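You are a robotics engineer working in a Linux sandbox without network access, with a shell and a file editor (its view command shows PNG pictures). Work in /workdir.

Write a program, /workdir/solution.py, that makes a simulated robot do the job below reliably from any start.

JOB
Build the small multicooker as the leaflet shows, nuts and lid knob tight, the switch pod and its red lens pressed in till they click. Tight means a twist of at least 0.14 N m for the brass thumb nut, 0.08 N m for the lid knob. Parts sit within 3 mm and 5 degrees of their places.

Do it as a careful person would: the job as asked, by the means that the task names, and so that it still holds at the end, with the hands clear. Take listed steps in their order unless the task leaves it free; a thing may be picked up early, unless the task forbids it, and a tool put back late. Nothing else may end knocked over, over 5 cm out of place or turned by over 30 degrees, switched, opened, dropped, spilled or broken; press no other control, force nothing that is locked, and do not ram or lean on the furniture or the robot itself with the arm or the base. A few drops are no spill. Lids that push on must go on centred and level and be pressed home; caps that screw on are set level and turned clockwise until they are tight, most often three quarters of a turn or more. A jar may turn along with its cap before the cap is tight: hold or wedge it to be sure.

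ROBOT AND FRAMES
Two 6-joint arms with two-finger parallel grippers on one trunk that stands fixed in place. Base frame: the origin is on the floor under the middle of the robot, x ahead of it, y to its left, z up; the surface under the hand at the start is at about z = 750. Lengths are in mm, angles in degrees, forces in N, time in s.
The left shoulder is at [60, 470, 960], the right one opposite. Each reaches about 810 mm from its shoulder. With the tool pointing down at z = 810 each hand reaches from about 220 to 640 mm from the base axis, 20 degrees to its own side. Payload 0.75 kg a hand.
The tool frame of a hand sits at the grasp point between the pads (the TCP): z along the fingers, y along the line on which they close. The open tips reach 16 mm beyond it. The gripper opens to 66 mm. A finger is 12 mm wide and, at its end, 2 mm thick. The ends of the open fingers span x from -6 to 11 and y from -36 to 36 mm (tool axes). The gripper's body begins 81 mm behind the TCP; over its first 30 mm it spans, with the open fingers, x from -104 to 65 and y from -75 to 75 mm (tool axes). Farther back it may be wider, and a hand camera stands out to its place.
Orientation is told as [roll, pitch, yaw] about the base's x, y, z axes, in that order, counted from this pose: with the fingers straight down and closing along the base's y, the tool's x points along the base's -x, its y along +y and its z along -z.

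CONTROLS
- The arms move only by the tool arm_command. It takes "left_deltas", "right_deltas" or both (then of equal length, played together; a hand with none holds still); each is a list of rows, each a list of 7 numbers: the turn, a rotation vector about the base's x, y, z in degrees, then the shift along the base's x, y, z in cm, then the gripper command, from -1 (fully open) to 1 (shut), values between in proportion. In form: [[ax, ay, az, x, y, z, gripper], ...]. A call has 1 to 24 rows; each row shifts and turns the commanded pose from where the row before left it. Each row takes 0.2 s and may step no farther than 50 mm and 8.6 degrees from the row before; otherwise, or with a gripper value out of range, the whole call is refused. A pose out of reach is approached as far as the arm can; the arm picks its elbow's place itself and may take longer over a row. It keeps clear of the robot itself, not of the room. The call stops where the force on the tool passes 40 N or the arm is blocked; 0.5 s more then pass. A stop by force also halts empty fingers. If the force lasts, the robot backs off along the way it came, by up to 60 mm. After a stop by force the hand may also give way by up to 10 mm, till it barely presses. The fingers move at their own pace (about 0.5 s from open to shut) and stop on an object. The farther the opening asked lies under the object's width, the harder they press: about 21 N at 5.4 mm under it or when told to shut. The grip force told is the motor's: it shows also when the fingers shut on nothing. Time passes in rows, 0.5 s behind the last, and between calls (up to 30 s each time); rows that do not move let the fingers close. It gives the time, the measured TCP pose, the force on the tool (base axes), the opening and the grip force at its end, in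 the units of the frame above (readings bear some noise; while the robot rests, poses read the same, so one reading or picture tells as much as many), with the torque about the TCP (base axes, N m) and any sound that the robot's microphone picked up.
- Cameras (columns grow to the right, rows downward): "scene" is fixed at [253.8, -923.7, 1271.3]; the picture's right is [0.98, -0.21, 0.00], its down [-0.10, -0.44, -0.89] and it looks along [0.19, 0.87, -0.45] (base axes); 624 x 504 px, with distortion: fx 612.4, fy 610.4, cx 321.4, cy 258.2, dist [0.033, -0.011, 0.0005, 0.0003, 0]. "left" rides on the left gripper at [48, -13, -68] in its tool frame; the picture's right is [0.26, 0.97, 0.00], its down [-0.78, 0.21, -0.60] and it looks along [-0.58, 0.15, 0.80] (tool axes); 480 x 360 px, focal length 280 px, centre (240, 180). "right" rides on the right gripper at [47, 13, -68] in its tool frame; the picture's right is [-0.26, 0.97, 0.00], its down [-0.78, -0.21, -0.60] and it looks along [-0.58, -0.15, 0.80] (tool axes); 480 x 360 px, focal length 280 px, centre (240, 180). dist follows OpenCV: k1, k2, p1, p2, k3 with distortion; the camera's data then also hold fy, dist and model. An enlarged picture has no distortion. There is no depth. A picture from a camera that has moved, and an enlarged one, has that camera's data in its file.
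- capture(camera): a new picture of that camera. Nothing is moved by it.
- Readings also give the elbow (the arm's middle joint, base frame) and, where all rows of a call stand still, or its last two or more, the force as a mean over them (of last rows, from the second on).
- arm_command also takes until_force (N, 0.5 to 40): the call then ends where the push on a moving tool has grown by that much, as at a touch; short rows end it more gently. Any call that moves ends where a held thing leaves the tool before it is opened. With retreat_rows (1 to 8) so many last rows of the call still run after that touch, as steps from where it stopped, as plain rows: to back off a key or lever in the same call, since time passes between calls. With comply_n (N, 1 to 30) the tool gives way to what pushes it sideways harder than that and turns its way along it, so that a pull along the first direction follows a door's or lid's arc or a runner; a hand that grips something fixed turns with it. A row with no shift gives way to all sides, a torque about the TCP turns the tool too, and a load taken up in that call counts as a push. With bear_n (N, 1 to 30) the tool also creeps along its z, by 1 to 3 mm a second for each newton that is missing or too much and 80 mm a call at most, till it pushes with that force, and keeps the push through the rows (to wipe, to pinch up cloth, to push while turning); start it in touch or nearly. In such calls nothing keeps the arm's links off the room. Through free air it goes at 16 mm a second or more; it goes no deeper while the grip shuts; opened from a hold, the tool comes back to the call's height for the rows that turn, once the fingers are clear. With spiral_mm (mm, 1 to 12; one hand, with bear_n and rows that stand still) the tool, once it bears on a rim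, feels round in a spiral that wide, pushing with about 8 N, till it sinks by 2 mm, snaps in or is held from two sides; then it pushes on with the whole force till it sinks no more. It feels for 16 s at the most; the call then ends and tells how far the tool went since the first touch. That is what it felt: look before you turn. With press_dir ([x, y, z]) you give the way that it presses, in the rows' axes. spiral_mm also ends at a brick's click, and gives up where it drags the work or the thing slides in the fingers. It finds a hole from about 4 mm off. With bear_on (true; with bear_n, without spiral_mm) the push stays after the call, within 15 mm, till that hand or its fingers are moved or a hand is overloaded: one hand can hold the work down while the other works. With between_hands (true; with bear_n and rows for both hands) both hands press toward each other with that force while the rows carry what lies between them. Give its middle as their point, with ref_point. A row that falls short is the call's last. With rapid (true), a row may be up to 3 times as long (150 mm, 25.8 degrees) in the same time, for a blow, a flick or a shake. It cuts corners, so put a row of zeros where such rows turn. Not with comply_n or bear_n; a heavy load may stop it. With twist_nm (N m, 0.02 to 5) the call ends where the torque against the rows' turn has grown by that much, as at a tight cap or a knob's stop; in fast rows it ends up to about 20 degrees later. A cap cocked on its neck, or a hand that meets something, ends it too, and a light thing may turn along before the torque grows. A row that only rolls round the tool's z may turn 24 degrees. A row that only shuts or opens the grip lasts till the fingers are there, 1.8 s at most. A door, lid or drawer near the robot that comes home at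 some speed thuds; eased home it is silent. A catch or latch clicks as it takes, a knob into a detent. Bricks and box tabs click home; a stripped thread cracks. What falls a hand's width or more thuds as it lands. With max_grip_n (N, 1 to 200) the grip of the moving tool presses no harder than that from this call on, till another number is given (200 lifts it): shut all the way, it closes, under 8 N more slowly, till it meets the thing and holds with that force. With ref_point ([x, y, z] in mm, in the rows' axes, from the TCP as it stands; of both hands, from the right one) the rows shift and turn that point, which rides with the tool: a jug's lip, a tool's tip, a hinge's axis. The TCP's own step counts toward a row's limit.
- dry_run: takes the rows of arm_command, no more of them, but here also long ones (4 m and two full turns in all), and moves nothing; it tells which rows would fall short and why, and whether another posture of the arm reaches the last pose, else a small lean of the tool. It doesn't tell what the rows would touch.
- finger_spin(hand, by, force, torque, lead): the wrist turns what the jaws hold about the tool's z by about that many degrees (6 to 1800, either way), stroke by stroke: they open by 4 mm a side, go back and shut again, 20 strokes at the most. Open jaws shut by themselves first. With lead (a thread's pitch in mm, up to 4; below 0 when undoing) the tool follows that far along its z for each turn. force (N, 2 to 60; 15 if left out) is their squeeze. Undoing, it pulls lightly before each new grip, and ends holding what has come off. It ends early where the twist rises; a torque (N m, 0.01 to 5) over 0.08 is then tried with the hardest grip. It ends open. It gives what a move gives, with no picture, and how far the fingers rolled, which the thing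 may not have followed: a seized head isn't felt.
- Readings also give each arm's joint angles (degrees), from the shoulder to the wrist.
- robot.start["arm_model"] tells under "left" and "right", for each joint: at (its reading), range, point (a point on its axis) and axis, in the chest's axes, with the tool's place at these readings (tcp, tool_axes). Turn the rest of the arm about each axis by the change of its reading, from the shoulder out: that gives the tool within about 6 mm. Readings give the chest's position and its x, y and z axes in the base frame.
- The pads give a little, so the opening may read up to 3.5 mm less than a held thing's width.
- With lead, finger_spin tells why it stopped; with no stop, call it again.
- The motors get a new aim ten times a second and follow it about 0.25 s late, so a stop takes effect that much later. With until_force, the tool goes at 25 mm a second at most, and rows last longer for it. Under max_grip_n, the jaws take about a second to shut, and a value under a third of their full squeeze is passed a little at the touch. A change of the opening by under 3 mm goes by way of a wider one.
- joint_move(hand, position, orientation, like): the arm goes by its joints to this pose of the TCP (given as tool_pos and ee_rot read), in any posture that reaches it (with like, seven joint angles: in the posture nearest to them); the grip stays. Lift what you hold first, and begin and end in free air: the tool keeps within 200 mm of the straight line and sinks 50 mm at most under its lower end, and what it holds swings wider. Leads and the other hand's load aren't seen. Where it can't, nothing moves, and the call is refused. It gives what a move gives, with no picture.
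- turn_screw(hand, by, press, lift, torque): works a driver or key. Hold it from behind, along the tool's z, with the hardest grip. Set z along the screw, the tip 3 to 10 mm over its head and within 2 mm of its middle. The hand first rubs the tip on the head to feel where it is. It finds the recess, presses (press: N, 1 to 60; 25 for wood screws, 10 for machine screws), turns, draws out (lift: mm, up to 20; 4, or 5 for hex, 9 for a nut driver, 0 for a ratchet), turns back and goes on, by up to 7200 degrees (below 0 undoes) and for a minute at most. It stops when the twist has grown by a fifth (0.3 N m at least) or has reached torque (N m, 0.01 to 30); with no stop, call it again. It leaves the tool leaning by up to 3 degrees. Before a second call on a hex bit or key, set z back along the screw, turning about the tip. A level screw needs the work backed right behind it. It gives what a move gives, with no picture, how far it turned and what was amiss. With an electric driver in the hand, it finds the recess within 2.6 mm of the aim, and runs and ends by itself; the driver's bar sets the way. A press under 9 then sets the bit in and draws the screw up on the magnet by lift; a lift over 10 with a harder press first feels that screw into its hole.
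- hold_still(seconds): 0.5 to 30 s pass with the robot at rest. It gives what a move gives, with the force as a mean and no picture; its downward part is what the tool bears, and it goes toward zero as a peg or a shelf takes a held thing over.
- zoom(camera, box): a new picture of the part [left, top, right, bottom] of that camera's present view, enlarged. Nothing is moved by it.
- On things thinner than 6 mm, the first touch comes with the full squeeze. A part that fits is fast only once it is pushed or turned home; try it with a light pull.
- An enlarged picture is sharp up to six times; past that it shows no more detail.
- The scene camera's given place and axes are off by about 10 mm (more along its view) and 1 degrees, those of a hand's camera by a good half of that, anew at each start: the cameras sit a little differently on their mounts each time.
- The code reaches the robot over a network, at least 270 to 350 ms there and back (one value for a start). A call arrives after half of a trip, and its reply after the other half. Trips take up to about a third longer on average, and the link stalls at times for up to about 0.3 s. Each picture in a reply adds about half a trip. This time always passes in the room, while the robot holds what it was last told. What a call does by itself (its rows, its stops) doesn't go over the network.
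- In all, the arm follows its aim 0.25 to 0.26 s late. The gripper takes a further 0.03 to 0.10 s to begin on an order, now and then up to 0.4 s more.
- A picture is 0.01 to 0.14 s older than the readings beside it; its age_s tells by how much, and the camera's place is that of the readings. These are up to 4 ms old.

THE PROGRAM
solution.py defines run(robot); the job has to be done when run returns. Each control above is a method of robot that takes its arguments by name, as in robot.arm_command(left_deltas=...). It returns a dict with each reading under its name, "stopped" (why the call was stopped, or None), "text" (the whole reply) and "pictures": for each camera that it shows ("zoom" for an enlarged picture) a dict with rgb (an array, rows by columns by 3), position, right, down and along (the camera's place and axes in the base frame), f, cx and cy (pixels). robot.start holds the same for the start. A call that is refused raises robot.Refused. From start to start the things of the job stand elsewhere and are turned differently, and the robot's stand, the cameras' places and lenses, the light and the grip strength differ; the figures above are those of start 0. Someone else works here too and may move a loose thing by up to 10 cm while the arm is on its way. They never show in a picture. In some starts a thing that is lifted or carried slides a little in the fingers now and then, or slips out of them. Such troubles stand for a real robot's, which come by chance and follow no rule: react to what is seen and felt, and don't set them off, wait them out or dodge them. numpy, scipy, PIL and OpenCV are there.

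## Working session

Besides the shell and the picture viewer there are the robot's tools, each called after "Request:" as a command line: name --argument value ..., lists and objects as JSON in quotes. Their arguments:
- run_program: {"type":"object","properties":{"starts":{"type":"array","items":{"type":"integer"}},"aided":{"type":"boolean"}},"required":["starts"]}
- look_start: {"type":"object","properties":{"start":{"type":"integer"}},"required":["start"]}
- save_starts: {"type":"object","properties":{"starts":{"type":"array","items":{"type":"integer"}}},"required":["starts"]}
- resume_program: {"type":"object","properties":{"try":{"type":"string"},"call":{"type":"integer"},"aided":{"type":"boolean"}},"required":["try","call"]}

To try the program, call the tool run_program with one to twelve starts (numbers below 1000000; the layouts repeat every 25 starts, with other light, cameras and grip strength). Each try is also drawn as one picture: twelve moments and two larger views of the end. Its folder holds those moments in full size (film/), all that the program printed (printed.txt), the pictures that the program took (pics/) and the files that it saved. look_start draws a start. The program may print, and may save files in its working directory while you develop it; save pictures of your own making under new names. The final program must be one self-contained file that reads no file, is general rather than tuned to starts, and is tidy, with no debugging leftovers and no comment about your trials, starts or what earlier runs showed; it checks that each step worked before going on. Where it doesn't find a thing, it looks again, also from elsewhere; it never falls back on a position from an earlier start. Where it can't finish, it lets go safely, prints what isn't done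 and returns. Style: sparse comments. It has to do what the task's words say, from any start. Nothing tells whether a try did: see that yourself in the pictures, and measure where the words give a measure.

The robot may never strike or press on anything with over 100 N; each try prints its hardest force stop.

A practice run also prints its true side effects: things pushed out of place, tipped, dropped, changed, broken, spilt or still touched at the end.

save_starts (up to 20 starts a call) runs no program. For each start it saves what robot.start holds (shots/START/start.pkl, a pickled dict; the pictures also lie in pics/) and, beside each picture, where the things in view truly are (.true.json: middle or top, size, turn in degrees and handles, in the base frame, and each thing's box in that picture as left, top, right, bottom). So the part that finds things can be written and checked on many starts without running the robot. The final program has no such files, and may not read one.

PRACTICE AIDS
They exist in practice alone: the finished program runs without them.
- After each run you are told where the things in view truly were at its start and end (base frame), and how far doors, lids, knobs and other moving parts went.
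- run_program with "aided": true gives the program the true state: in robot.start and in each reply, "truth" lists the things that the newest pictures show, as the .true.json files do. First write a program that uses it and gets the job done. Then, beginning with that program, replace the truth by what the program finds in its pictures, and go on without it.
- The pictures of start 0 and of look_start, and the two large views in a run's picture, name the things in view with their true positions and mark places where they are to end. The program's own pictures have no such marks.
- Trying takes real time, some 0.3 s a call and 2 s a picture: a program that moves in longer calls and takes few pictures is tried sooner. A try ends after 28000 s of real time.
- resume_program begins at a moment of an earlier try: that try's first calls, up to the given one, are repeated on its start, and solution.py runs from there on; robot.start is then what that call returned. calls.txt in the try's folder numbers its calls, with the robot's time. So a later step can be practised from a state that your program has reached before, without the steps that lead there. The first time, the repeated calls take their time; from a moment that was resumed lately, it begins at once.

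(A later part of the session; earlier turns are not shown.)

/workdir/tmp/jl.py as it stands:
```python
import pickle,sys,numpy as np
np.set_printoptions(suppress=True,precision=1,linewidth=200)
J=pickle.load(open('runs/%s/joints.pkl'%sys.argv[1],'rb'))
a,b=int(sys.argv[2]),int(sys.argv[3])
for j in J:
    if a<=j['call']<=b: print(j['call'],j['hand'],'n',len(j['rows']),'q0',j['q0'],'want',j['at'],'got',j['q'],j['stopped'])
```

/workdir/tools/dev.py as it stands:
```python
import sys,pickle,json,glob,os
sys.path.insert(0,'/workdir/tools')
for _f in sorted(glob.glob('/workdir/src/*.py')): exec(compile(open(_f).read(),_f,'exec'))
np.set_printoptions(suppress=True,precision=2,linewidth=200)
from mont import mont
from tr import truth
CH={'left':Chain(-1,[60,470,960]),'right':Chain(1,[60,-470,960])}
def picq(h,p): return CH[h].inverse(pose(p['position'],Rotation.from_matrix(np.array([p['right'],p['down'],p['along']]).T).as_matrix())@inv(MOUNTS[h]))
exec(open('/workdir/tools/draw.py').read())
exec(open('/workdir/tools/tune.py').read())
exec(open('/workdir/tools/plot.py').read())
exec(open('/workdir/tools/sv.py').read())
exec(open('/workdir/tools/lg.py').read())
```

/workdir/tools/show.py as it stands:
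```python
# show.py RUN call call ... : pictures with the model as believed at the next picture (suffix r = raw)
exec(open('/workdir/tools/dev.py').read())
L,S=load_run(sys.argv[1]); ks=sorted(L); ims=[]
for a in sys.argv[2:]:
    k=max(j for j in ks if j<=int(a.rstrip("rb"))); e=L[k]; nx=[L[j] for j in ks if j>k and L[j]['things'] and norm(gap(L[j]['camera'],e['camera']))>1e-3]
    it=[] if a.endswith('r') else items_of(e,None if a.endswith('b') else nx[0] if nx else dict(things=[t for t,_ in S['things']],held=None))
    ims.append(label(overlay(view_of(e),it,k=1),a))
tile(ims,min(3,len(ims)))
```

View /workdir/tmp/m.png

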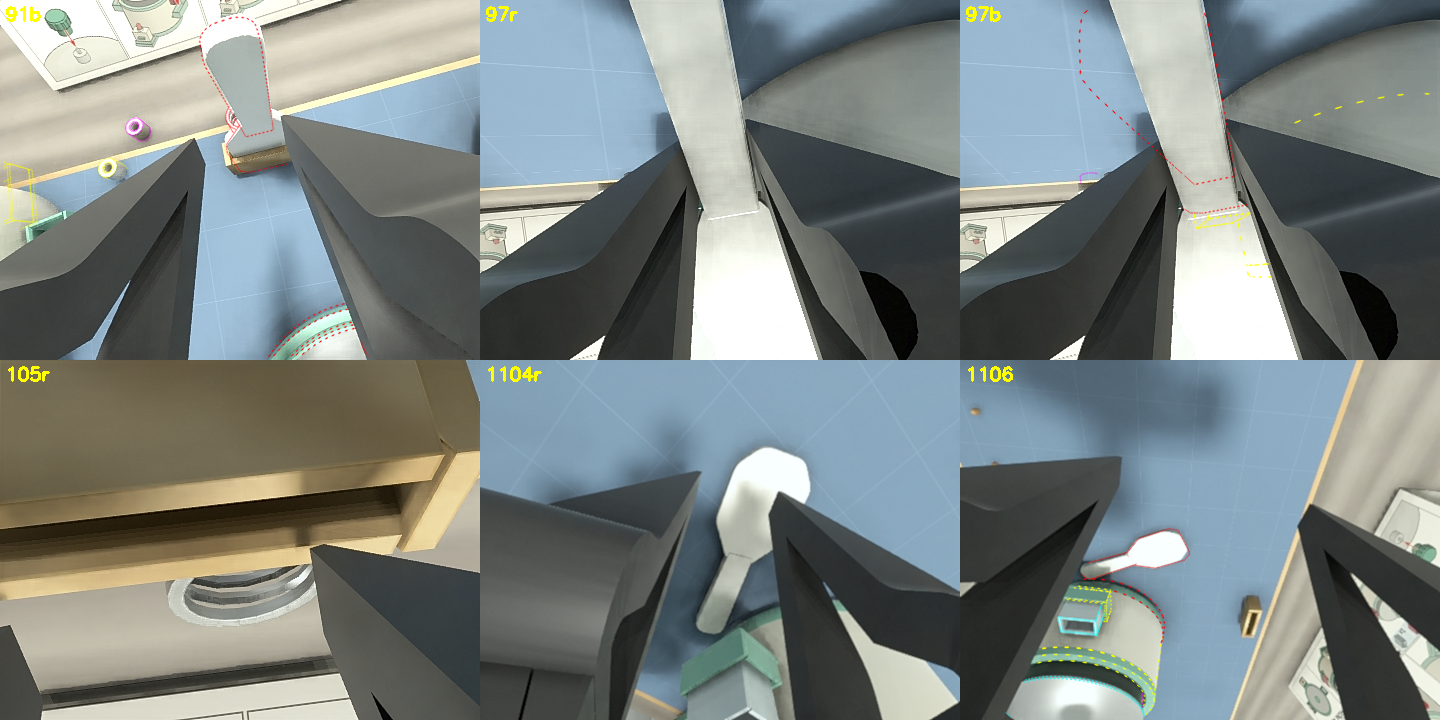

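```bash
cd /workdir && awk '/PICK plate/{f=1} f{print} /built plate/{exit}' runs/045_start0/trace.txt | cut -c1-130 | grep -v "=====" | head -75
```

```text
 143 PICK plate left [340. 379. 768.] tilt 0 -> seat tilt 0
 145 travel left [307. 391. 843.] err [ 0.  -0.1  0.2 -1.  -0.7  1.2]
 146 confirm plate True [-0.3 -0.2 -0.   0.2  0.7  0.8] tilt 0 drift [0. 0. 0. 0. 0. 0.]
 147   settle [-0.1 -1.4 -1.1] 1
 148   settle [ 0.9 -1.4 -1. ] 1
 149 picked True open 32.8 of 30.7
 151 travel left [436. 112. 842.] err [ 0.2  0.3 -0.5 -1.  -0.6 -1.1]
 152   size_up 0.69 len 1241 [ 0.4 -0.5 -0.7  0.5  0.9 -2.2] open 32.8
 152   cooker 0.60/0.69 len 1069 [ 4.6 -0.2 -0.2  0. ]
 152   parent 0.69 len 771 [-0.1  0.  -0.   0.1  0.2 -0. ]
 154   size_up 0.73 len 1241 [ 0.3 -0.4 -0.7  0.5  1.  -2.2] open 32.8
 154   parent 0.72 len 883 [-0.2  0.  -0.   0.2  0.1 -0.1]
 154 lined up [ 0.2  0.3 -0.3 -0.8  0.3 15.9]
 155   touch [ 0.   0.1 -0.2  0.  -0.8  4.4] F [0.7, -1.8, 9.8]
 156   wiggle 1.8 9.415067340430141 [-0.4 -0.3 -0.3  1.1 -1.8 12.8]
 157   touch [-0.5 -0.4 -0.1  1.4 -1.5  4.3] F [-1.9, 1.7, 5.1]
 159   size_up 0.68 len 1230 [ 0.2  0.2 -0.9  0.5  1.  -2.2] open 32.8
 159   cooker 0.63/0.68 len 1111 [-0.  -0.2 -0.1  0. ]
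 159   parent 0.71 len 854 [-0.1  0.1 -0.   0.2  0.2 -0.1]
 161   size_up 0.71 len 1230 [ 0.1  0.3 -0.9  0.5  1.  -2.1] open 32.8
 161   parent 0.68 len 842 [-0.1 -0.   0.  -0.7 -0.2  0.7]
 161 lined up [ 0.2  0.2  0.   1.1  0.3 14.8]
 162   touch [-0.2 -0.  -0.2  0.7 -0.3  4. ] F [0.6, 0.2, 7.5]
 163   wiggle 2.6 9.050417138646935 [-0.3 -0.3 -0.1  2.6  1.7 12.3]
 164   touch [-0.3 -0.3  0.   2.4  1.3  3.9] F [-4.4, 5.9, -0.3]
 166   size_up 0.66 len 1211 [-0.1  1.  -0.9  0.5  1.  -2.1] open 32.8
 166   cooker 0.60/0.64 len 1018 [-0.   0.3  0.2  0. ]
 166   parent 0.68 len 790 [-0.2 -0.  -0.   0.1  0.3  0. ]
 168   size_up 0.70 len 1212 [-0.1  1.  -0.9  0.6  1.  -2.1] open 32.8
 168   parent 0.72 len 862 [-0.2 -0.1  0.  -0.1 -0.   0.2]
 168 lined up [-0.2  0.4 -0.1 -0.7 -0.2 17.7]
 169   touch [-0.2  0.2 -0.  -0.1  0.1  4.3] F [-0.5, 1.2, 5.2]
 170   wiggle 1.8 9.48088254900199 [-0.2 -0.5 -0.2  1.6  0.9 12.7]
 171   touch [-0.2 -0.2  0.   1.5  0.3  4.6] F [-3.4, 4.4, -0.3]
 173   size_up 0.72 len 1165 [-0.1  1.7 -1.   0.6  1.  -2. ] open 32.8
 173   cooker 0.62/0.63 len 1077 [ 0.   0.4 -0.   0. ]
 173   parent 0.74 len 809 [-0.1  0.   0.  -0.1  0.2 -0.1]
 175   size_up 0.69 len 1175 [-0.   1.7 -1.   0.6  1.  -2. ] open 32.8
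 175   parent 0.64 len 860 [-0.2 -0.   0.  -0.2  0.1  0.2]
 175 lined up [-0.3  0.1 -0.3 -1.1  0.7 16.7]
 176   touch [-0.4 -0.3 -0.3  1.9 -1.   4.8] F [-4.4, 4.8, 0.0]
 177   wiggle 3.2 9.927850311742418 [-0.4 -0.2 -0.6  3.4  0.8 12.9]
 178   touch [-0.3 -0.3 -0.   3.4  0.8  4.3] F [-1.0, 1.7, 3.5]
 179 ## Setback: the plate does not go in
 180   touch [ 0.   0.  -0.   0.4 -0.6 -0.4] F [0.8, 0.3, -5.0]
 181 travel left [428.  55. 841.] err [ 0.1  0.6 -0.3  1.7  0.6  3.2]
 182   size_up 0.75 len 1153 [-0.6  1.8 -4.7  1.   1.1  1.6] open 32.2
 182 ## Setback: the plate has slid in the fingers
 183   touch [ 0.2  0.2  0.  -0.7 -0.6 -0.9] F [2.9, -3.1, -4.5]
 184 travel left [435. 112. 844.] err [ 0.1  0.   0.1 -0.8 -0.2  1.5]
 185   size_up 0.65 len 1152 [-0.2  1.5 -4.6  1.   1.1  1.6] open 32.2
 185   cooker 0.62/0.65 len 1042 [ 0.  -0.1 -0.   0. ]
 185   parent 0.70 len 796 [-0.1 -0.   0.  -0.2  0.1  0.5]
 187   size_up 0.65 len 1152 [-0.4  1.6 -4.6  1.   1.1  1.6] open 32.2
 187   parent 0.70 len 869 [-0.1 -0.  -0.   0.3  0.   0.1]
 187 lined up [ 0.1 -0.1  0.  -0.8  0.2 17.9]
 188   touch [-0.  -0.2  0.  -1.   0.7  4.4] F [-5.1, 4.4, 7.8]
 189   wiggle 1.8 9.367864724566289 [-0.2 -0.2 -0.3  0.5 -0.7 13. ]
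 190   touch [-0.2 -0.2 -0.1  0.6 -0.8  4.5] F [1.6, 0.2, 9.4]
 192   size_up 0.64 len 1152 [-0.4  2.1 -4.9  1.1  1.1  1.5] open 32.2
 192   cooker 0.59/0.62 len 1192 [-0.  -0.1 -0.   0. ]
 192   parent 0.68 len 907 [-0.2  0.  -0.   0.4  0.2 -0.2]
 194   size_up 0.65 len 1152 [-0.3  1.9 -4.9  1.1  1.1  1.5] open 32.2
 194   parent 0.75 len 858 [-0.1  0.1 -0.  -0.1 -0.1  0.2]
 194 lined up [ 0.  -0.1  0.  -0.2  0.2 17.5]
 195   touch [-0.1 -0.4 -0.2  0.3  0.1  4.2] F [-0.6, 0.2, 6.9]
 196   wiggle 2.6 9.093944882104665 [-0.3 -0.6 -0.3  1.2 -0.5 12.6]
 197   touch [-0.3 -0.5  0.   1.  -0.6  4.2] F [-3.1, 4.3, 2.2]
 199   size_up 0.63 len 1167 [-0.2  2.8 -5.1  1.2  1.1  1.5] open 32.5
 199   cooker 0.65/0.66 len 1146 [-0.  -0.2  0.   0. ]
 199   parent 0.70 len 826 [-0.1  0.  -0.   0.2 -0.   0.4]
 201   size_up 0.65 len 1154 [-0.3  2.9 -5.1  1.2  1.1  1.5] open 32.5
 201   parent 0.67 len 891 [-0.2  0.  -0.   0.1  0.3  0. ]
 201 lined up [ 0.2  0.3 -0.1 -0.2 -0.  16.6]
 202   touch [-0.1  0.1  0.1 -0.2 -0.6  4.6] F [-0.7, 0.0, 7.0]
```

```bash
cd /workdir && awk '/built knob/{f=1} f{print}' runs/045_start2/trace.txt | cut -c1-140 | grep -v "=====\|settle\|END\|parent\|cooker" | head -90
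```

```text
 766 built knob TRUE [ 6.7 -6.8  0. ] tilt 0 yaw 0 age 0
 766   off axis knob [-0.8  4.6]
 767 travel left [ 337.   76. 1002.] err [-0.5 -0.4  0.4  0.1 -2.6  2.5]
 775   touch [ 0.3  0.2  0.1 -0.3 -0.  -1.8] F [-0.3, 0.5, -3.1]
 777 travel left [325.  62. 988.] err [ 0.1 -0.1 -0.2 -0.4 -1.2 -0.4]
 779 inspect 0.63/0.64 [-0.  -0.6 -0.1 -0.1] [-0.3  1.3 -0.  -0.4 -0.1 -0.2]
 779   off axis knob [-0.3  0. ]
 779 ## Setback: no hand can take the cup to its place
 781 travel right [ 544. -339.  966.] err [-0.1 -0.   0.1  0.5  3.1 -0. ]
 782 found [('holder', 603, -320, 780, 13)]
 783 travel right [ 533. -303.  955.] err [ 0.   0.7 -0.2 -1.4 -0.4 -0.9]
 784 found [('cup', 613, -263, 768, 90)]
 784 PICK cup right [ 613. -263.  768.] tilt 1 -> [ 357. -184.  780.] tilt 0
 785 travel right [ 617. -275.  840.] err [-0.3  0.8 -0.5 -3.1 -2.9 -9.2]
 787   search 0.83 share 0.93
 787 confirm cup True [-0.7  0.8 -0.2  0.1  0.   0.9] tilt 90 drift [ 0.1  0.1 -0.1 -1.2  0.2 -0.6]
 795 picked True open 23.2 of 24.0
 798 travel right [ 341. -158.  806.] err [ 0.  -0.   0.  -0.9 -1.1 -1.1]
 799   size_up 0.83 len 1478 [-0.1  0.2 -1.2  1.3 -1.   0.1] open 23.4
 801   touch [-0.   0.2  0.  -0.2 -0.4  1.4] F [-2.3, -3.4, 6.4]
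 803   touch [ 0.2 -0.2  0.   1.2  1.6  1.1] F [-0.1, 1.0, -2.8]
 804 PICK cup left [ 348. -169.  780.] tilt 38 -> [468. 381. 762.] tilt 52
 806 travel left [ 326. -132.  842.] err [ 0.3  0.2 -0.2 -5.9 -0.3  2. ]
 808   search 0.34 share 0.76
 808 confirm cup False [ 77.3  45.    0.2 -10.7  15.6 -18.2] tilt 1 drift [-0.2  0.2 -0.1 -0.7 -0.1  0.1]
 808 picked False open 32.6 of 24.0
 808 PICK cup right [ 346. -169.  780.] tilt 1 -> [ 248. -119.  762.] tilt 0
 811 travel right [ 344. -166.  862.] err [-0.1 -0.2 -0.   2.4  2.2 -1. ]
 813   search 0.58 share 0.76
 813 confirm cup True [ 0.7  0.5 -0.3 -0.6  0.7  0.3] tilt 0 drift [ 0.3  0.3  0.1 -0.4  0.7  0.7]
 817 picked True open 22.9 of 24.0
 818 travel right [ 250. -117.  815.] err [-0.5  0.1 -0.  -0.9 -2.3 -1.6]
 819   size_up 0.63 len 1892 [ 0.6  0.8  0.7  1.5 -0.7 -1.6] open 22.9
 821   touch [-0.5  0.1 -0.  -0.8 -1.7 -0. ] F [-0.3, -1.4, 3.5]
 823   touch [0.  0.  0.1 0.1 1.4 0.7] F [0.1, -0.7, -4.1]
 824 PICK cup left [ 248. -119.  780.] tilt 15 -> seat tilt 15
 826 travel left [ 241. -108.  861.] err [ 0.1 -0.2 -0.1 -0.4 -0.4  1.6]
 828   search 0.48 share 0.80
 828 confirm cup True [-0.5 -0.2  0.6 -3.  -0.3 -0.2] tilt 1 drift [-0.1  0.1  0.  -0.1  0.2  0.4]
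 831 picked True open 34.7 of 36.0
 833 travel left [327. 177. 880.] err [ 0.2  0.1  0.1  2.9  2.7 -5.1]
 835   size_up 0.71 len 1771 [-0.4  0.1  0.2  0.4  0.2  0.3] open 34.7
 837   size_up 0.66 len 1763 [ 0.1 -1.1  0.4 -0.4 -0.   0.6] open 34.7
 837 lined up [-1.1  0.1 -0.4  0.6  0.2 17.2]
 838   touch [-0.1 -0.   0.2  0.4  0.1 -1.4] F [-0.8, 0.5, 1.0]
 839   touch [-0.6 -0.1 -0.2  0.3 -1.7  3.3] F [-0.6, 2.2, 11.2]
 841   touch [-0.1 -0.1  0.   0.   0.6  0.7] F [-0.5, 1.2, -2.7]
 844 inspect 0.78/0.78 [-0.1 -0.1 -1.3  0.6] [-0.  -0.   0.  -0.1  0.3  0.5]
 844 built cup TRUE [ 6.4 -3.   1.2] tilt 0 yaw -1 age 0
 844 PICK holder right [ 603. -320.  780.] tilt 15 -> seat tilt 15
 846 travel right [ 612. -331.  864.] err [-0.4 -0.2  0.4 -0.9  1.8  3.5]
 848   search 0.16 share 0.36
 848 found [('holder', 595, -348, 768, 97)]
 848 confirm holder False [-79.7  40.2  19.1 -11.7 -48.7  12.5] tilt 97 drift [-0.3  0.1  0.1 -1.3 -0.5 -1. ]
 848 picked False open 65.2 of 56.0
 848 ## Setback: no hand can take the holder to its place
 849 travel right [ 549. -386.  966.] err [-0.2  0.2 -0.3 -0.8 -2.5 -2.3]
 850 found [('holder', 595, -347, 766, 83)]
 850 PICK holder right [ 595. -347.  766.] tilt 32 -> [ 328. -329.  762.] tilt 52
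 851 travel right [ 586. -387.  832.] err [-0.4  0.  -0.5  0.3 -3.8 -1.2]
 853   search 0.67 share 0.74
 853 confirm holder True [ 0.3  0.6 -0.2  0.1 -0.9  0.4] tilt 83 drift [-0.2  0.1  0.1 -1.5 -0.4 -1.2]
 856 picked True open 55.1 of 56.0
 857 travel right [ 337. -323.  817.] err [-0.  -0.3 -0.1  0.   2.6 -1.3]
 858   size_up 0.87 len 1714 [-1.  -0.5 -0.6 -0.2  0.4 -1. ] open 55.1
 860   touch [ 0.2 -0.3 -0.2  2.5  0.3  1.8] F [-4.3, -2.1, 5.4]
 862   touch [ 0.3 -0.3  0.1  2.1  1.1  0.5] F [-3.7, -0.9, 0.1]
 863 PICK holder right [ 328. -329.  785.] tilt 0 -> seat tilt 0
 864 travel right [ 330. -327.  870.] err [-0.2  0.3  0.  -0.9 -0.9  0.1]
 866   search 0.78 share 0.84
 866 confirm holder True [ 0.2 -0.5 -0.   1.   1.1  0.3] tilt 1 drift [ 0.1  0.2  0.1 -0.9  0.7 -0.7]
 872 picked True open 55.6 of 56.0
 873 travel right [347. -23. 887.] err [-0.3 -0.3  0.2  0.9 -2.5  0.4]
 875   size_up 0.64 len 1912 [ 0.2 -0.5  0.  -0.4 -0.4 -1.2] open 55.6
 877   size_up 0.65 len 1911 [ 0.2 -0.4  0.1 -0.4 -0.4 -1.3] open 55.6
 879   size_up 0.64 len 1918 [ 0.2 -0.4  0.1 -0.4 -0.4 -1.3] open 55.6
 879 lined up [-0.1 -0.1 -0.3  1.  -0.1 19.5]
 880   touch [-0.1 -0.  -0.2  0.7  1.1 -0.2] F [1.1, -0.2, 0.9]
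 881   touch [ 0.1 -0.1 -0.2  0.7  1.1  3.3] F [1.5, 1.6, 9.3]
 883   touch [ 0.1  0.  -0.   0.1  0.8 -1.5] F [-0.6, 0.4, -2.4]
 886 inspect 0.72/0.72 [0.1 0.1 0.8 0.3] [ 0.   0.1  0.  -0.1 -0.3  0.9]
 886 built holder TRUE [ 7.1 -2.1  1.2] tilt 0 yaw -0 age 0
 886 PICK paddle left [538.  80. 831.] tilt 17 -> seat tilt 15
 888 travel left [524.  80. 917.] err [-0.   0.5 -0.3 -2.3 -4.2 -2.1]
 889 confirm paddle True [-0.3  0.   0.4  2.2 -0.4 -1.1] tilt 2 drift [0. 0. 0. 0. 0. 0.]
 896 picked True open 16.3 of 18.0
 898 travel left [347. -26. 967.] err [ 0.  -0.1 -0.1 -1.2  0.4 -2.3]
 899   size_up 0.73 len 791 [-0.5 -1.9  0.3 -0.6  0.9  0.5] open 16.3
 901   size_up 0.71 len 792 [-0.4 -1.9  0.5 -0.6  0.8  0.5] open 16.3
 903   size_up 0.71 len 793 [-0.4 -1.8  0.4 -0.5  0.7  0.5] open 16.3
```

```bash
cd /workdir && awk '/PICK plate/{f=1} f{print} /built plate/{exit}' runs/045_start0/trace.txt | cut -c1-130 | grep "##\|cooker\|built\|travel" | tail -22;  grep "built spacer\|site" -B4 runs/045_start0/trace.txt | grep "cooker\|built\|site"; python tools/show.py 045_start0 152r 152b 152; awk '/PICK paddle/{f=1} f{print}' runs/045_start2/trace.txt | cut -c1-140 | grep -v "=====\|settle\|parent\|cooker\|size_up" | tail -42
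```

```text
 181 travel left [428.  55. 841.] err [ 0.1  0.6 -0.3  1.7  0.6  3.2]
 182 ## Setback: the plate has slid in the fingers
 184 travel left [435. 112. 844.] err [ 0.1  0.   0.1 -0.8 -0.2  1.5]
 185   cooker 0.62/0.65 len 1042 [ 0.  -0.1 -0.   0. ]
 192   cooker 0.59/0.62 len 1192 [-0.  -0.1 -0.   0. ]
 199   cooker 0.65/0.66 len 1146 [-0.  -0.2  0.   0. ]
 206   cooker 0.62/0.63 len 1116 [ 0.   0.1 -0.2  0. ]
 217 ## Setback: the plate does not go in
 219 travel left [380.  91. 844.] err [ 0.5 -0.   0.  -0.2  0.2  1. ]
 220   cooker 0.48/0.79 len 1913 [-4.2  0.2  0.6  0. ]
 227   cooker 0.78/0.79 len 1894 [-0.1  0.2 -0.1  0. ]
 236   cooker 0.84/0.84 len 1927 [-0.1 -0.1 -0.3  0. ]
 248   cooker 0.80/0.83 len 1916 [-0.1 -0.2 -0.   0. ]
 256 ## Setback: the plate does not go in
 259 travel left [427.  55. 844.] err [0.4 0.1 0.2 1.  2.3 0.4]
 260   cooker 0.74/0.74 len 1060 [-0.  -0.7 -0.9  0. ]
 262 ## Setback: the plate has slid in the fingers
 264 travel left [436. 110. 844.] err [ 0.8  0.2  0.1  2.6  0.8 -0.1]
 265   cooker 0.72/0.72 len 975 [0.  0.3 0.  0. ]
 275 travel left [384.  93. 932.] err [-0.4 -0.4 -0.2 -0.5 -2.3 -0.4]
 276   cooker 0.72/0.73 len 3720 [-0.1  0.1 -0.1  0. ]
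 276 built plate TRUE [-23.3  -9.4   0. ] tilt 0 yaw -0 age 0
  62 site [414.1  85.3 762. ] 11.3 origin [449.7  29.5 762. ]
 104   cooker 0.80/0.80 len 3785 [ 0.1 -0.3  0.1  0. ]
 104 built spacer TRUE [-4.3  0.5  0. ] tilt 0 yaw 0 age 0
 125   cooker 0.62/0.62 len 6327 [-0.   0.1 -0.1  0. ]
 125 built spacer TRUE [-4.9  2.1  0. ] tilt 0 yaw 0 age 0
 143   cooker 0.82/0.82 len 4859 [-0.2  0.1  0.4  0. ]
 143 built spacer TRUE [-5.   2.1  0. ] tilt 0 yaw 0 age 0
 886 PICK paddle left [538.  80. 831.] tilt 17 -> seat tilt 15
 888 travel left [524.  80. 917.] err [-0.   0.5 -0.3 -2.3 -4.2 -2.1]
 889 confirm paddle True [-0.3  0.   0.4  2.2 -0.4 -1.1] tilt 2 drift [0. 0. 0. 0. 0. 0.]
 896 picked True open 16.3 of 18.0
 898 travel left [347. -26. 967.] err [ 0.  -0.1 -0.1 -1.2  0.4 -2.3]
 903 lined up [ 0.1 -0.3  0.2  1.2  0.4 48.8]
 904   touch [ 0.3 -0.1  0.2 -0.1  0.3 -4.5] F [2.4, -2.4, 0.9]
 905   touch [-0.  -0.2 -0.1  0.2 -1.4  5.3] F [0.9, 0.0, 5.2]
 907   touch [ 0.2 -0.1  0.3 -0.4 -0.6 -0.6] F [0.5, 0.0, -3.1]
 909 travel left [325.  13. 989.] err [-0.1 -0.3  0.1 -0.6 -1.5  1.9]
 910 inspect 0.52/0.82 [ 1.4  0.3  1.  -0.2] [-3.4 -1.3 -2.2 -0.2 -2.7  2.5]
 912 travel right [ 351.  -54. 1003.] err [ 0.2 -0.1  0.2 -1.8 -0.3 -0.9]
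 913 inspect 0.39/0.52 [ 0.5 -0.3  0.9  1. ] [-2.1 -0.8 -0.5  0.1 -0.4  4.6]
 913 ## Setback: the paddle is not on its seat
 913 PICK paddle right [346. -23. 887.] tilt 3 -> seat tilt 0
 914 travel right [347. -20. 974.] err [ 0.  -0.2 -0.2  1.9  0.1  1.9]
 915 confirm paddle True [-1.  -0.4  0.6  0.3 -0.8 -1.4] tilt 4 drift [ 0.2 -0.  -0.1 -0.2  0.1  1.1]
 920 picked True open 6.9 of 8.0
 921 travel right [349. -26. 964.] err [-0.3 -0.3 -0.2  1.3 -2.1 -0.8]
 929 lined up [ 0.2  0.1 -0.2  0.2  1.5 49.4]
 930   touch [ 0.1  0.2 -0.1 -0.1  0.3 -0.1] F [3.7, 5.1, 1.0]
 931   touch [ 0.6 -0.2 -0.1 -0.3  2.1  6.9] F [1.1, 3.3, 10.4]
 933   touch [ 0.2  0.  -0.1  0.7  1.2  1.1] F [-0.5, 0.1, -1.8]
 935 travel right [ 301.  -14. 1000.] err [ 0.1 -0.2  0.2 -1.   0.4  0.7]
 936 inspect 0.72/0.75 [ 0.9 -0.3  0.2 -0.3] [-0.8 -3.8 -1.3  3.7 -0.5  5.5]
 936 built paddle TRUE [ 6.1 -1.3  4. ] tilt 3 yaw 89 age 0
 938 travel left [ 340.  530. 1010.] err [-0.   0.6  0.1  0.4 -0.5 -2.7]
 939 travel right [ 340. -530. 1010.] err [ 0.   0.4 -0.1 -0.  -0.3 -3.4]
 942 END base (array([-0.1,  1.2, -0.5]), 0, np.float64(0.016313095846840042), 7)
 942 END spring (array([-1.1,  1.1,  0.1]), 0, 0, 1)
 942 END thermostat (array([-0.1,  1. ,  0.6]), 0, 0, 1)
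 942 END shell (array([0., 0., 0.]), 0, np.float64(0.016313095846840042), 0)
 942 END pod (array([-0.3,  0.6,  0. ]), 0, np.float64(0.016313095846840042), 0)
 942 END lens (array([-0.8,  0.3,  0.6]), 0, 0, 0)
 942 END pot (array([-0.2,  0. , -0.2]), 0, 0, 0)
 942 END lid (array([-0.1,  1. ,  0.1]), 0, 0, 0)
 942 END knob (array([-0.1,  1. ,  0. ]), 0, 0, 0)
 942 END cup (array([-0.5,  0.8,  1.2]), 0, np.float64(0.016313095846840042), 0)
 942 END holder (array([1.2, 0.2, 1.2]), 0, np.float64(0.016313095846840042), 0)
 942 END paddle (array([0.3, 1.3, 4. ]), 3, np.float64(89.01631309584684), 0)
```

View /workdir/tmp/m.png

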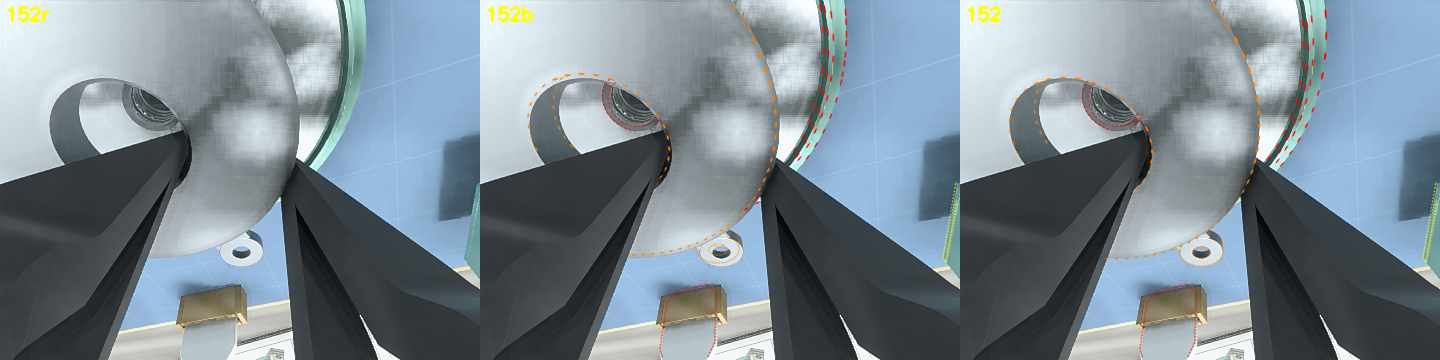

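```bash
cd /workdir && sed -n '/ 219 travel/,/built plate/p' runs/045_start0/trace.txt | grep "size_up\|lined\|wiggle\|##" | cut -c1-100 | awk 'NR%2==1' | head -16; awk '/PICK paddle/{f=1} f{print}' runs/045_start0/trace.txt | grep "touch\|inspect\|END\|lined" | cut -c1-130;  python tools/show.py 045_start2 910r 913r 936r 910 913 936
```

```text
 220   size_up 0.55 len 1122 [ 0.2  5.1 -1.6  1.8  1.   1.4] open 32.5
 222 lined up [ 0.2 -0.1 -0.3  0.7 -0.6 17.3]
 227   size_up 0.55 len 1091 [-0.1  6.1 -0.4  1.9  1.1  1.3] open 32.4
 231   size_up 0.57 len 1074 [ 0.2  5.9 -0.5  1.9  1.   1.3] open 32.4
 233   wiggle 2.6 9.729529584778106 [-0.3 -0.1 -0.1  2.1  0.4 13.1]
 238   size_up 0.57 len 1071 [ 0.4  6.5 -0.7  2.   1.   1.2] open 32.4
 242   size_up 0.60 len 1106 [0.2 6.6 0.6 2.  1.  1.2] open 32.4
 245   wiggle 1.8 9.910247415700837 [-0.3 -0.2 -0.4  1.5 -0.8 13.4]
 250   size_up 0.58 len 1068 [ 0.3  6.7 -0.7  2.1  1.   1.3] open 32.4
 252 lined up [ 0.1 -0.2 -0.4  0.4  0.1 17.4]
 256 ## Setback: the plate does not go in
 262   size_up 0.70 len 1081 [-0.5  6.7 -6.5  1.8  1.1  1.6] open 32.0
 265   size_up 0.66 len 1089 [-0.7  7.  -6.4  1.9  1.1  1.6] open 32.0
 269   size_up 0.66 len 1080 [-0.7  7.1 -6.4  1.8  1.1  1.6] open 32.0
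1065 lined up [-0.1 -0.3  0.2  1.2  0.  47.6]
1066   touch [-0.8 -0.1 -0.  -2.3 -3.2  3.7] F [2.6, -3.0, 6.6]
1068   touch [-0.2  0.  -0.2 -0.5  0.4  2.2] F [-2.8, 3.4, 3.0]
1069   touch [ -4.6  -1.4  -1.2 -11.4 -20.   34.5] F [1.4, -8.2, 18.8]
1071   touch [ 0.2 -0.1  0.  -0.2  0.1 -0.4] F [0.2, -0.7, -1.9]
1075 inspect 0.43/0.48 [ 0.4 -0.2  1.8  0.8] [-0.7  0.   0.3 -1.  -2.2  3.1]
1081 END spring (array([-0.5, -1.1,  0.1]), 0, 0, 1)
1081 END thermostat (array([ 0.6, -2. ,  0.6]), 0, 0, 1)
1081 END shell (array([0., 0., 0.]), 0, np.float64(0.6745806665002476), 0)
1081 END pod (array([-0.4, -0.9,  0. ]), 0, np.float64(-0.3254193334997524), 0)
1081 END lens (array([-0.9, -0.4,  0.6]), 0, 0, 0)
1081 END pot (array([ 1.4, -0.8, -0.2]), 0, 0, 0)
1081 END lid (array([0.3, 0. , 0.1]), 0, 0, 0)
1081 END knob (array([0.3, 0. , 0. ]), 0, 0, 0)
1081 END cup (array([-1.1,  0.2,  1.2]), 0, np.float64(-0.3254193334997524), 1)
1081 END holder (array([ 0.7, -0.2,  1.2]), 0, np.float64(0.6745806665002192), 0)
1081 END paddle (array([-0.3, -0.4,  3. ]), 2, np.float64(-89.32541933349978), 1)
```

View /workdir/tmp/m.png

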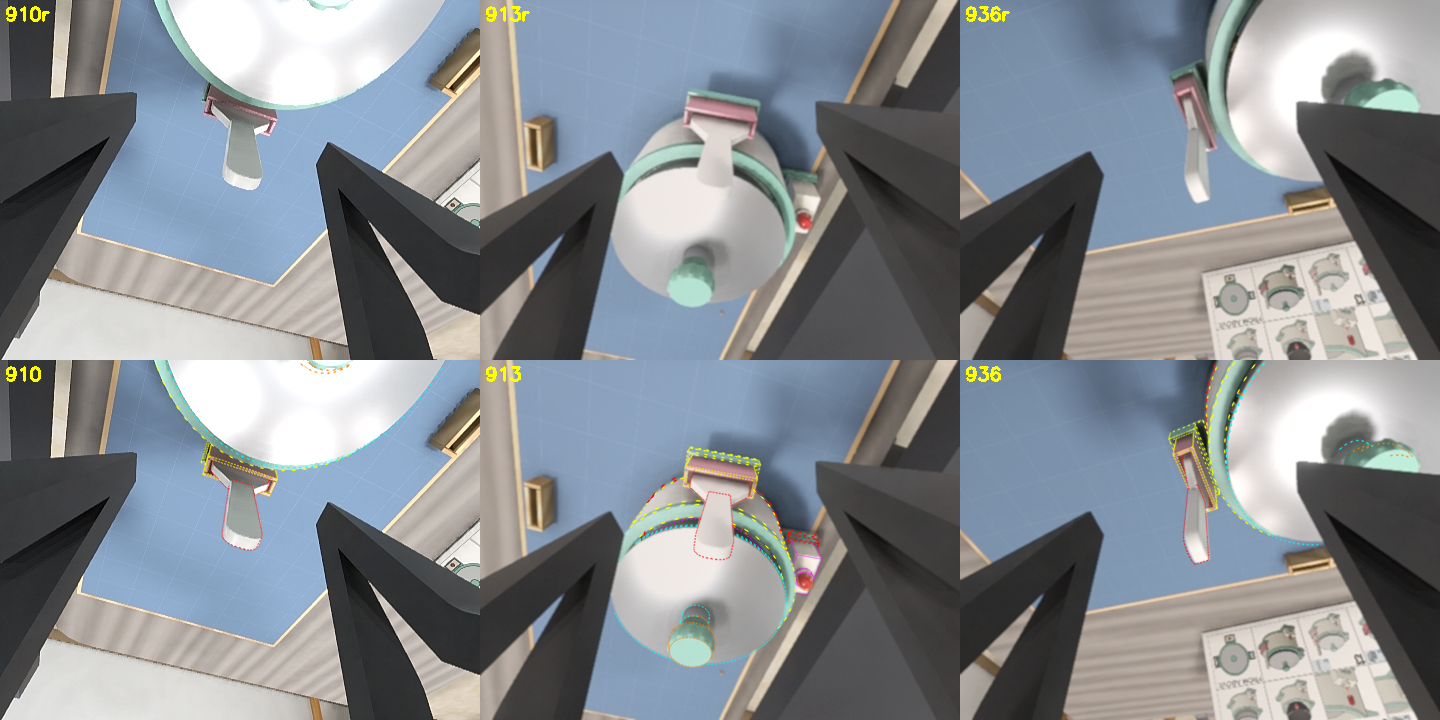

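```bash
cd /workdir && awk '/PICK paddle/{f=1} f{print}' runs/045_start0/trace.txt | head -16 | cut -c1-130; python tmp/jl.py 045_start0 1064 1072 | cut -c1-200; python tools/show.py 045_start0 1061 1065r 1065; ls runs/045_start0/film
```

```text
1045 PICK paddle left [595.  29. 827.] tilt 52 -> seat tilt 52
1047 travel left [592.  74. 891.] err [-0.1 -0.2  0.1 -1.  -0.8  0.6]
1048 confirm paddle False [-0.4 -3.1 -4.6  6.3 -2.5  1. ] tilt 1 drift [ 0.1 -0.2 -0.  -0.   0.6  0.5]
1048 picked False open 16.8 of 8.0
1048 PICK paddle left [598.  27. 828.] tilt 42 -> seat tilt 41
1050 travel left [562.  33. 938.] err [-0.2  0.3  0.1  0.9  1.3 -1.3]
1051 confirm paddle True [ 0.7 -0.6 -0.4  1.   2.2  1.2] tilt 2 drift [0. 0. 0. 0. 0. 0.]
1052   settle [ 1.1 -2.   0.3] 1
1057   settle [2.  0.  0.7] 5
1058 picked True open 19.7 of 19.0
1060 travel left [ 413.    3. 1001.] err [ 0.4 -0.6 -0.   0.1  1.7 -3.7]
1061   size_up 0.76 len 552 [ 3.7 -1.6  3.  -1.4 -1.8  3.7] open 19.6
1061   cooker 0.00/0.00 len 0 [0. 0. 0. 0.]
1061   parent 0.00 len 0 [0. 0. 0. 0. 0. 0.]
1063   size_up 0.75 len 519 [ 0.8 -5.5  1.3 -5.2 -0.3  8.7] open 19.6
1063   parent 0.00 len 0 [0. 0. 0. 0. 0. 0.]
1064 left n 2 q0 [ 41.6  33.7  62.   37.3  70.  -74.7] want [ 42.4  37.3  53.6  33.3  77.  -71.6] got [ 42.4  37.2  53.9  33.4  76.6 -72.1] None
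1066 left n 4 q0 [ 42.4  37.2  53.9  33.4  76.6 -72.1] want [ 42.4  37.5  55.   33.7  75.8 -72.9] got [ 42.6  37.1  55.1  34.3  75.3 -73. ] None
1067 left n 13 q0 [ 42.6  37.1  55.1  34.3  75.3 -73. ] want [ 42.2  37.2  55.3  33.8  75.8 -73.1] got [ 42.3  37.2  54.9  33.9  75.8 -73.4] None
1068 left n 2 q0 [ 42.3  37.2  54.9  33.9  75.8 -73.4] want [ 42.3  37.5  54.9  33.9  75.9 -72.9] got [ 42.3  37.3  55.   34.   76.  -73.1] None
1069 left n 9 q0 [ 42.3  37.3  55.   34.   76.  -73.1] want [ 42.3  38.6  61.   35.3  70.  -77.2] got [ 44.   36.8  59.1  37.6  69.5 -77.4] None
1071 left n 3 q0 [ 43.9  36.5  59.8  37.7  69.1 -77.7] want [ 43.2  35.4  59.4  37.4  70.7 -77.3] got [ 43.3  35.4  59.4  37.1  70.7 -77.1] None
1072 left n 3 q0 [ 43.3  35.4  59.4  37.1  70.7 -77.1] want [ 41.1  32.6  57.1  36.9  76.1 -75.8] got [ 41.2  32.7  57.2  36.8  75.8 -75.9] None
00_0s.png
01_92s.png
02_139s.png
03_235s.png
04_370s.png
05_516s.png
06_797s.png
07_1038s.png
08_1297s.png
09_1603s.png
10_1876s.png
11_2188s.png
```

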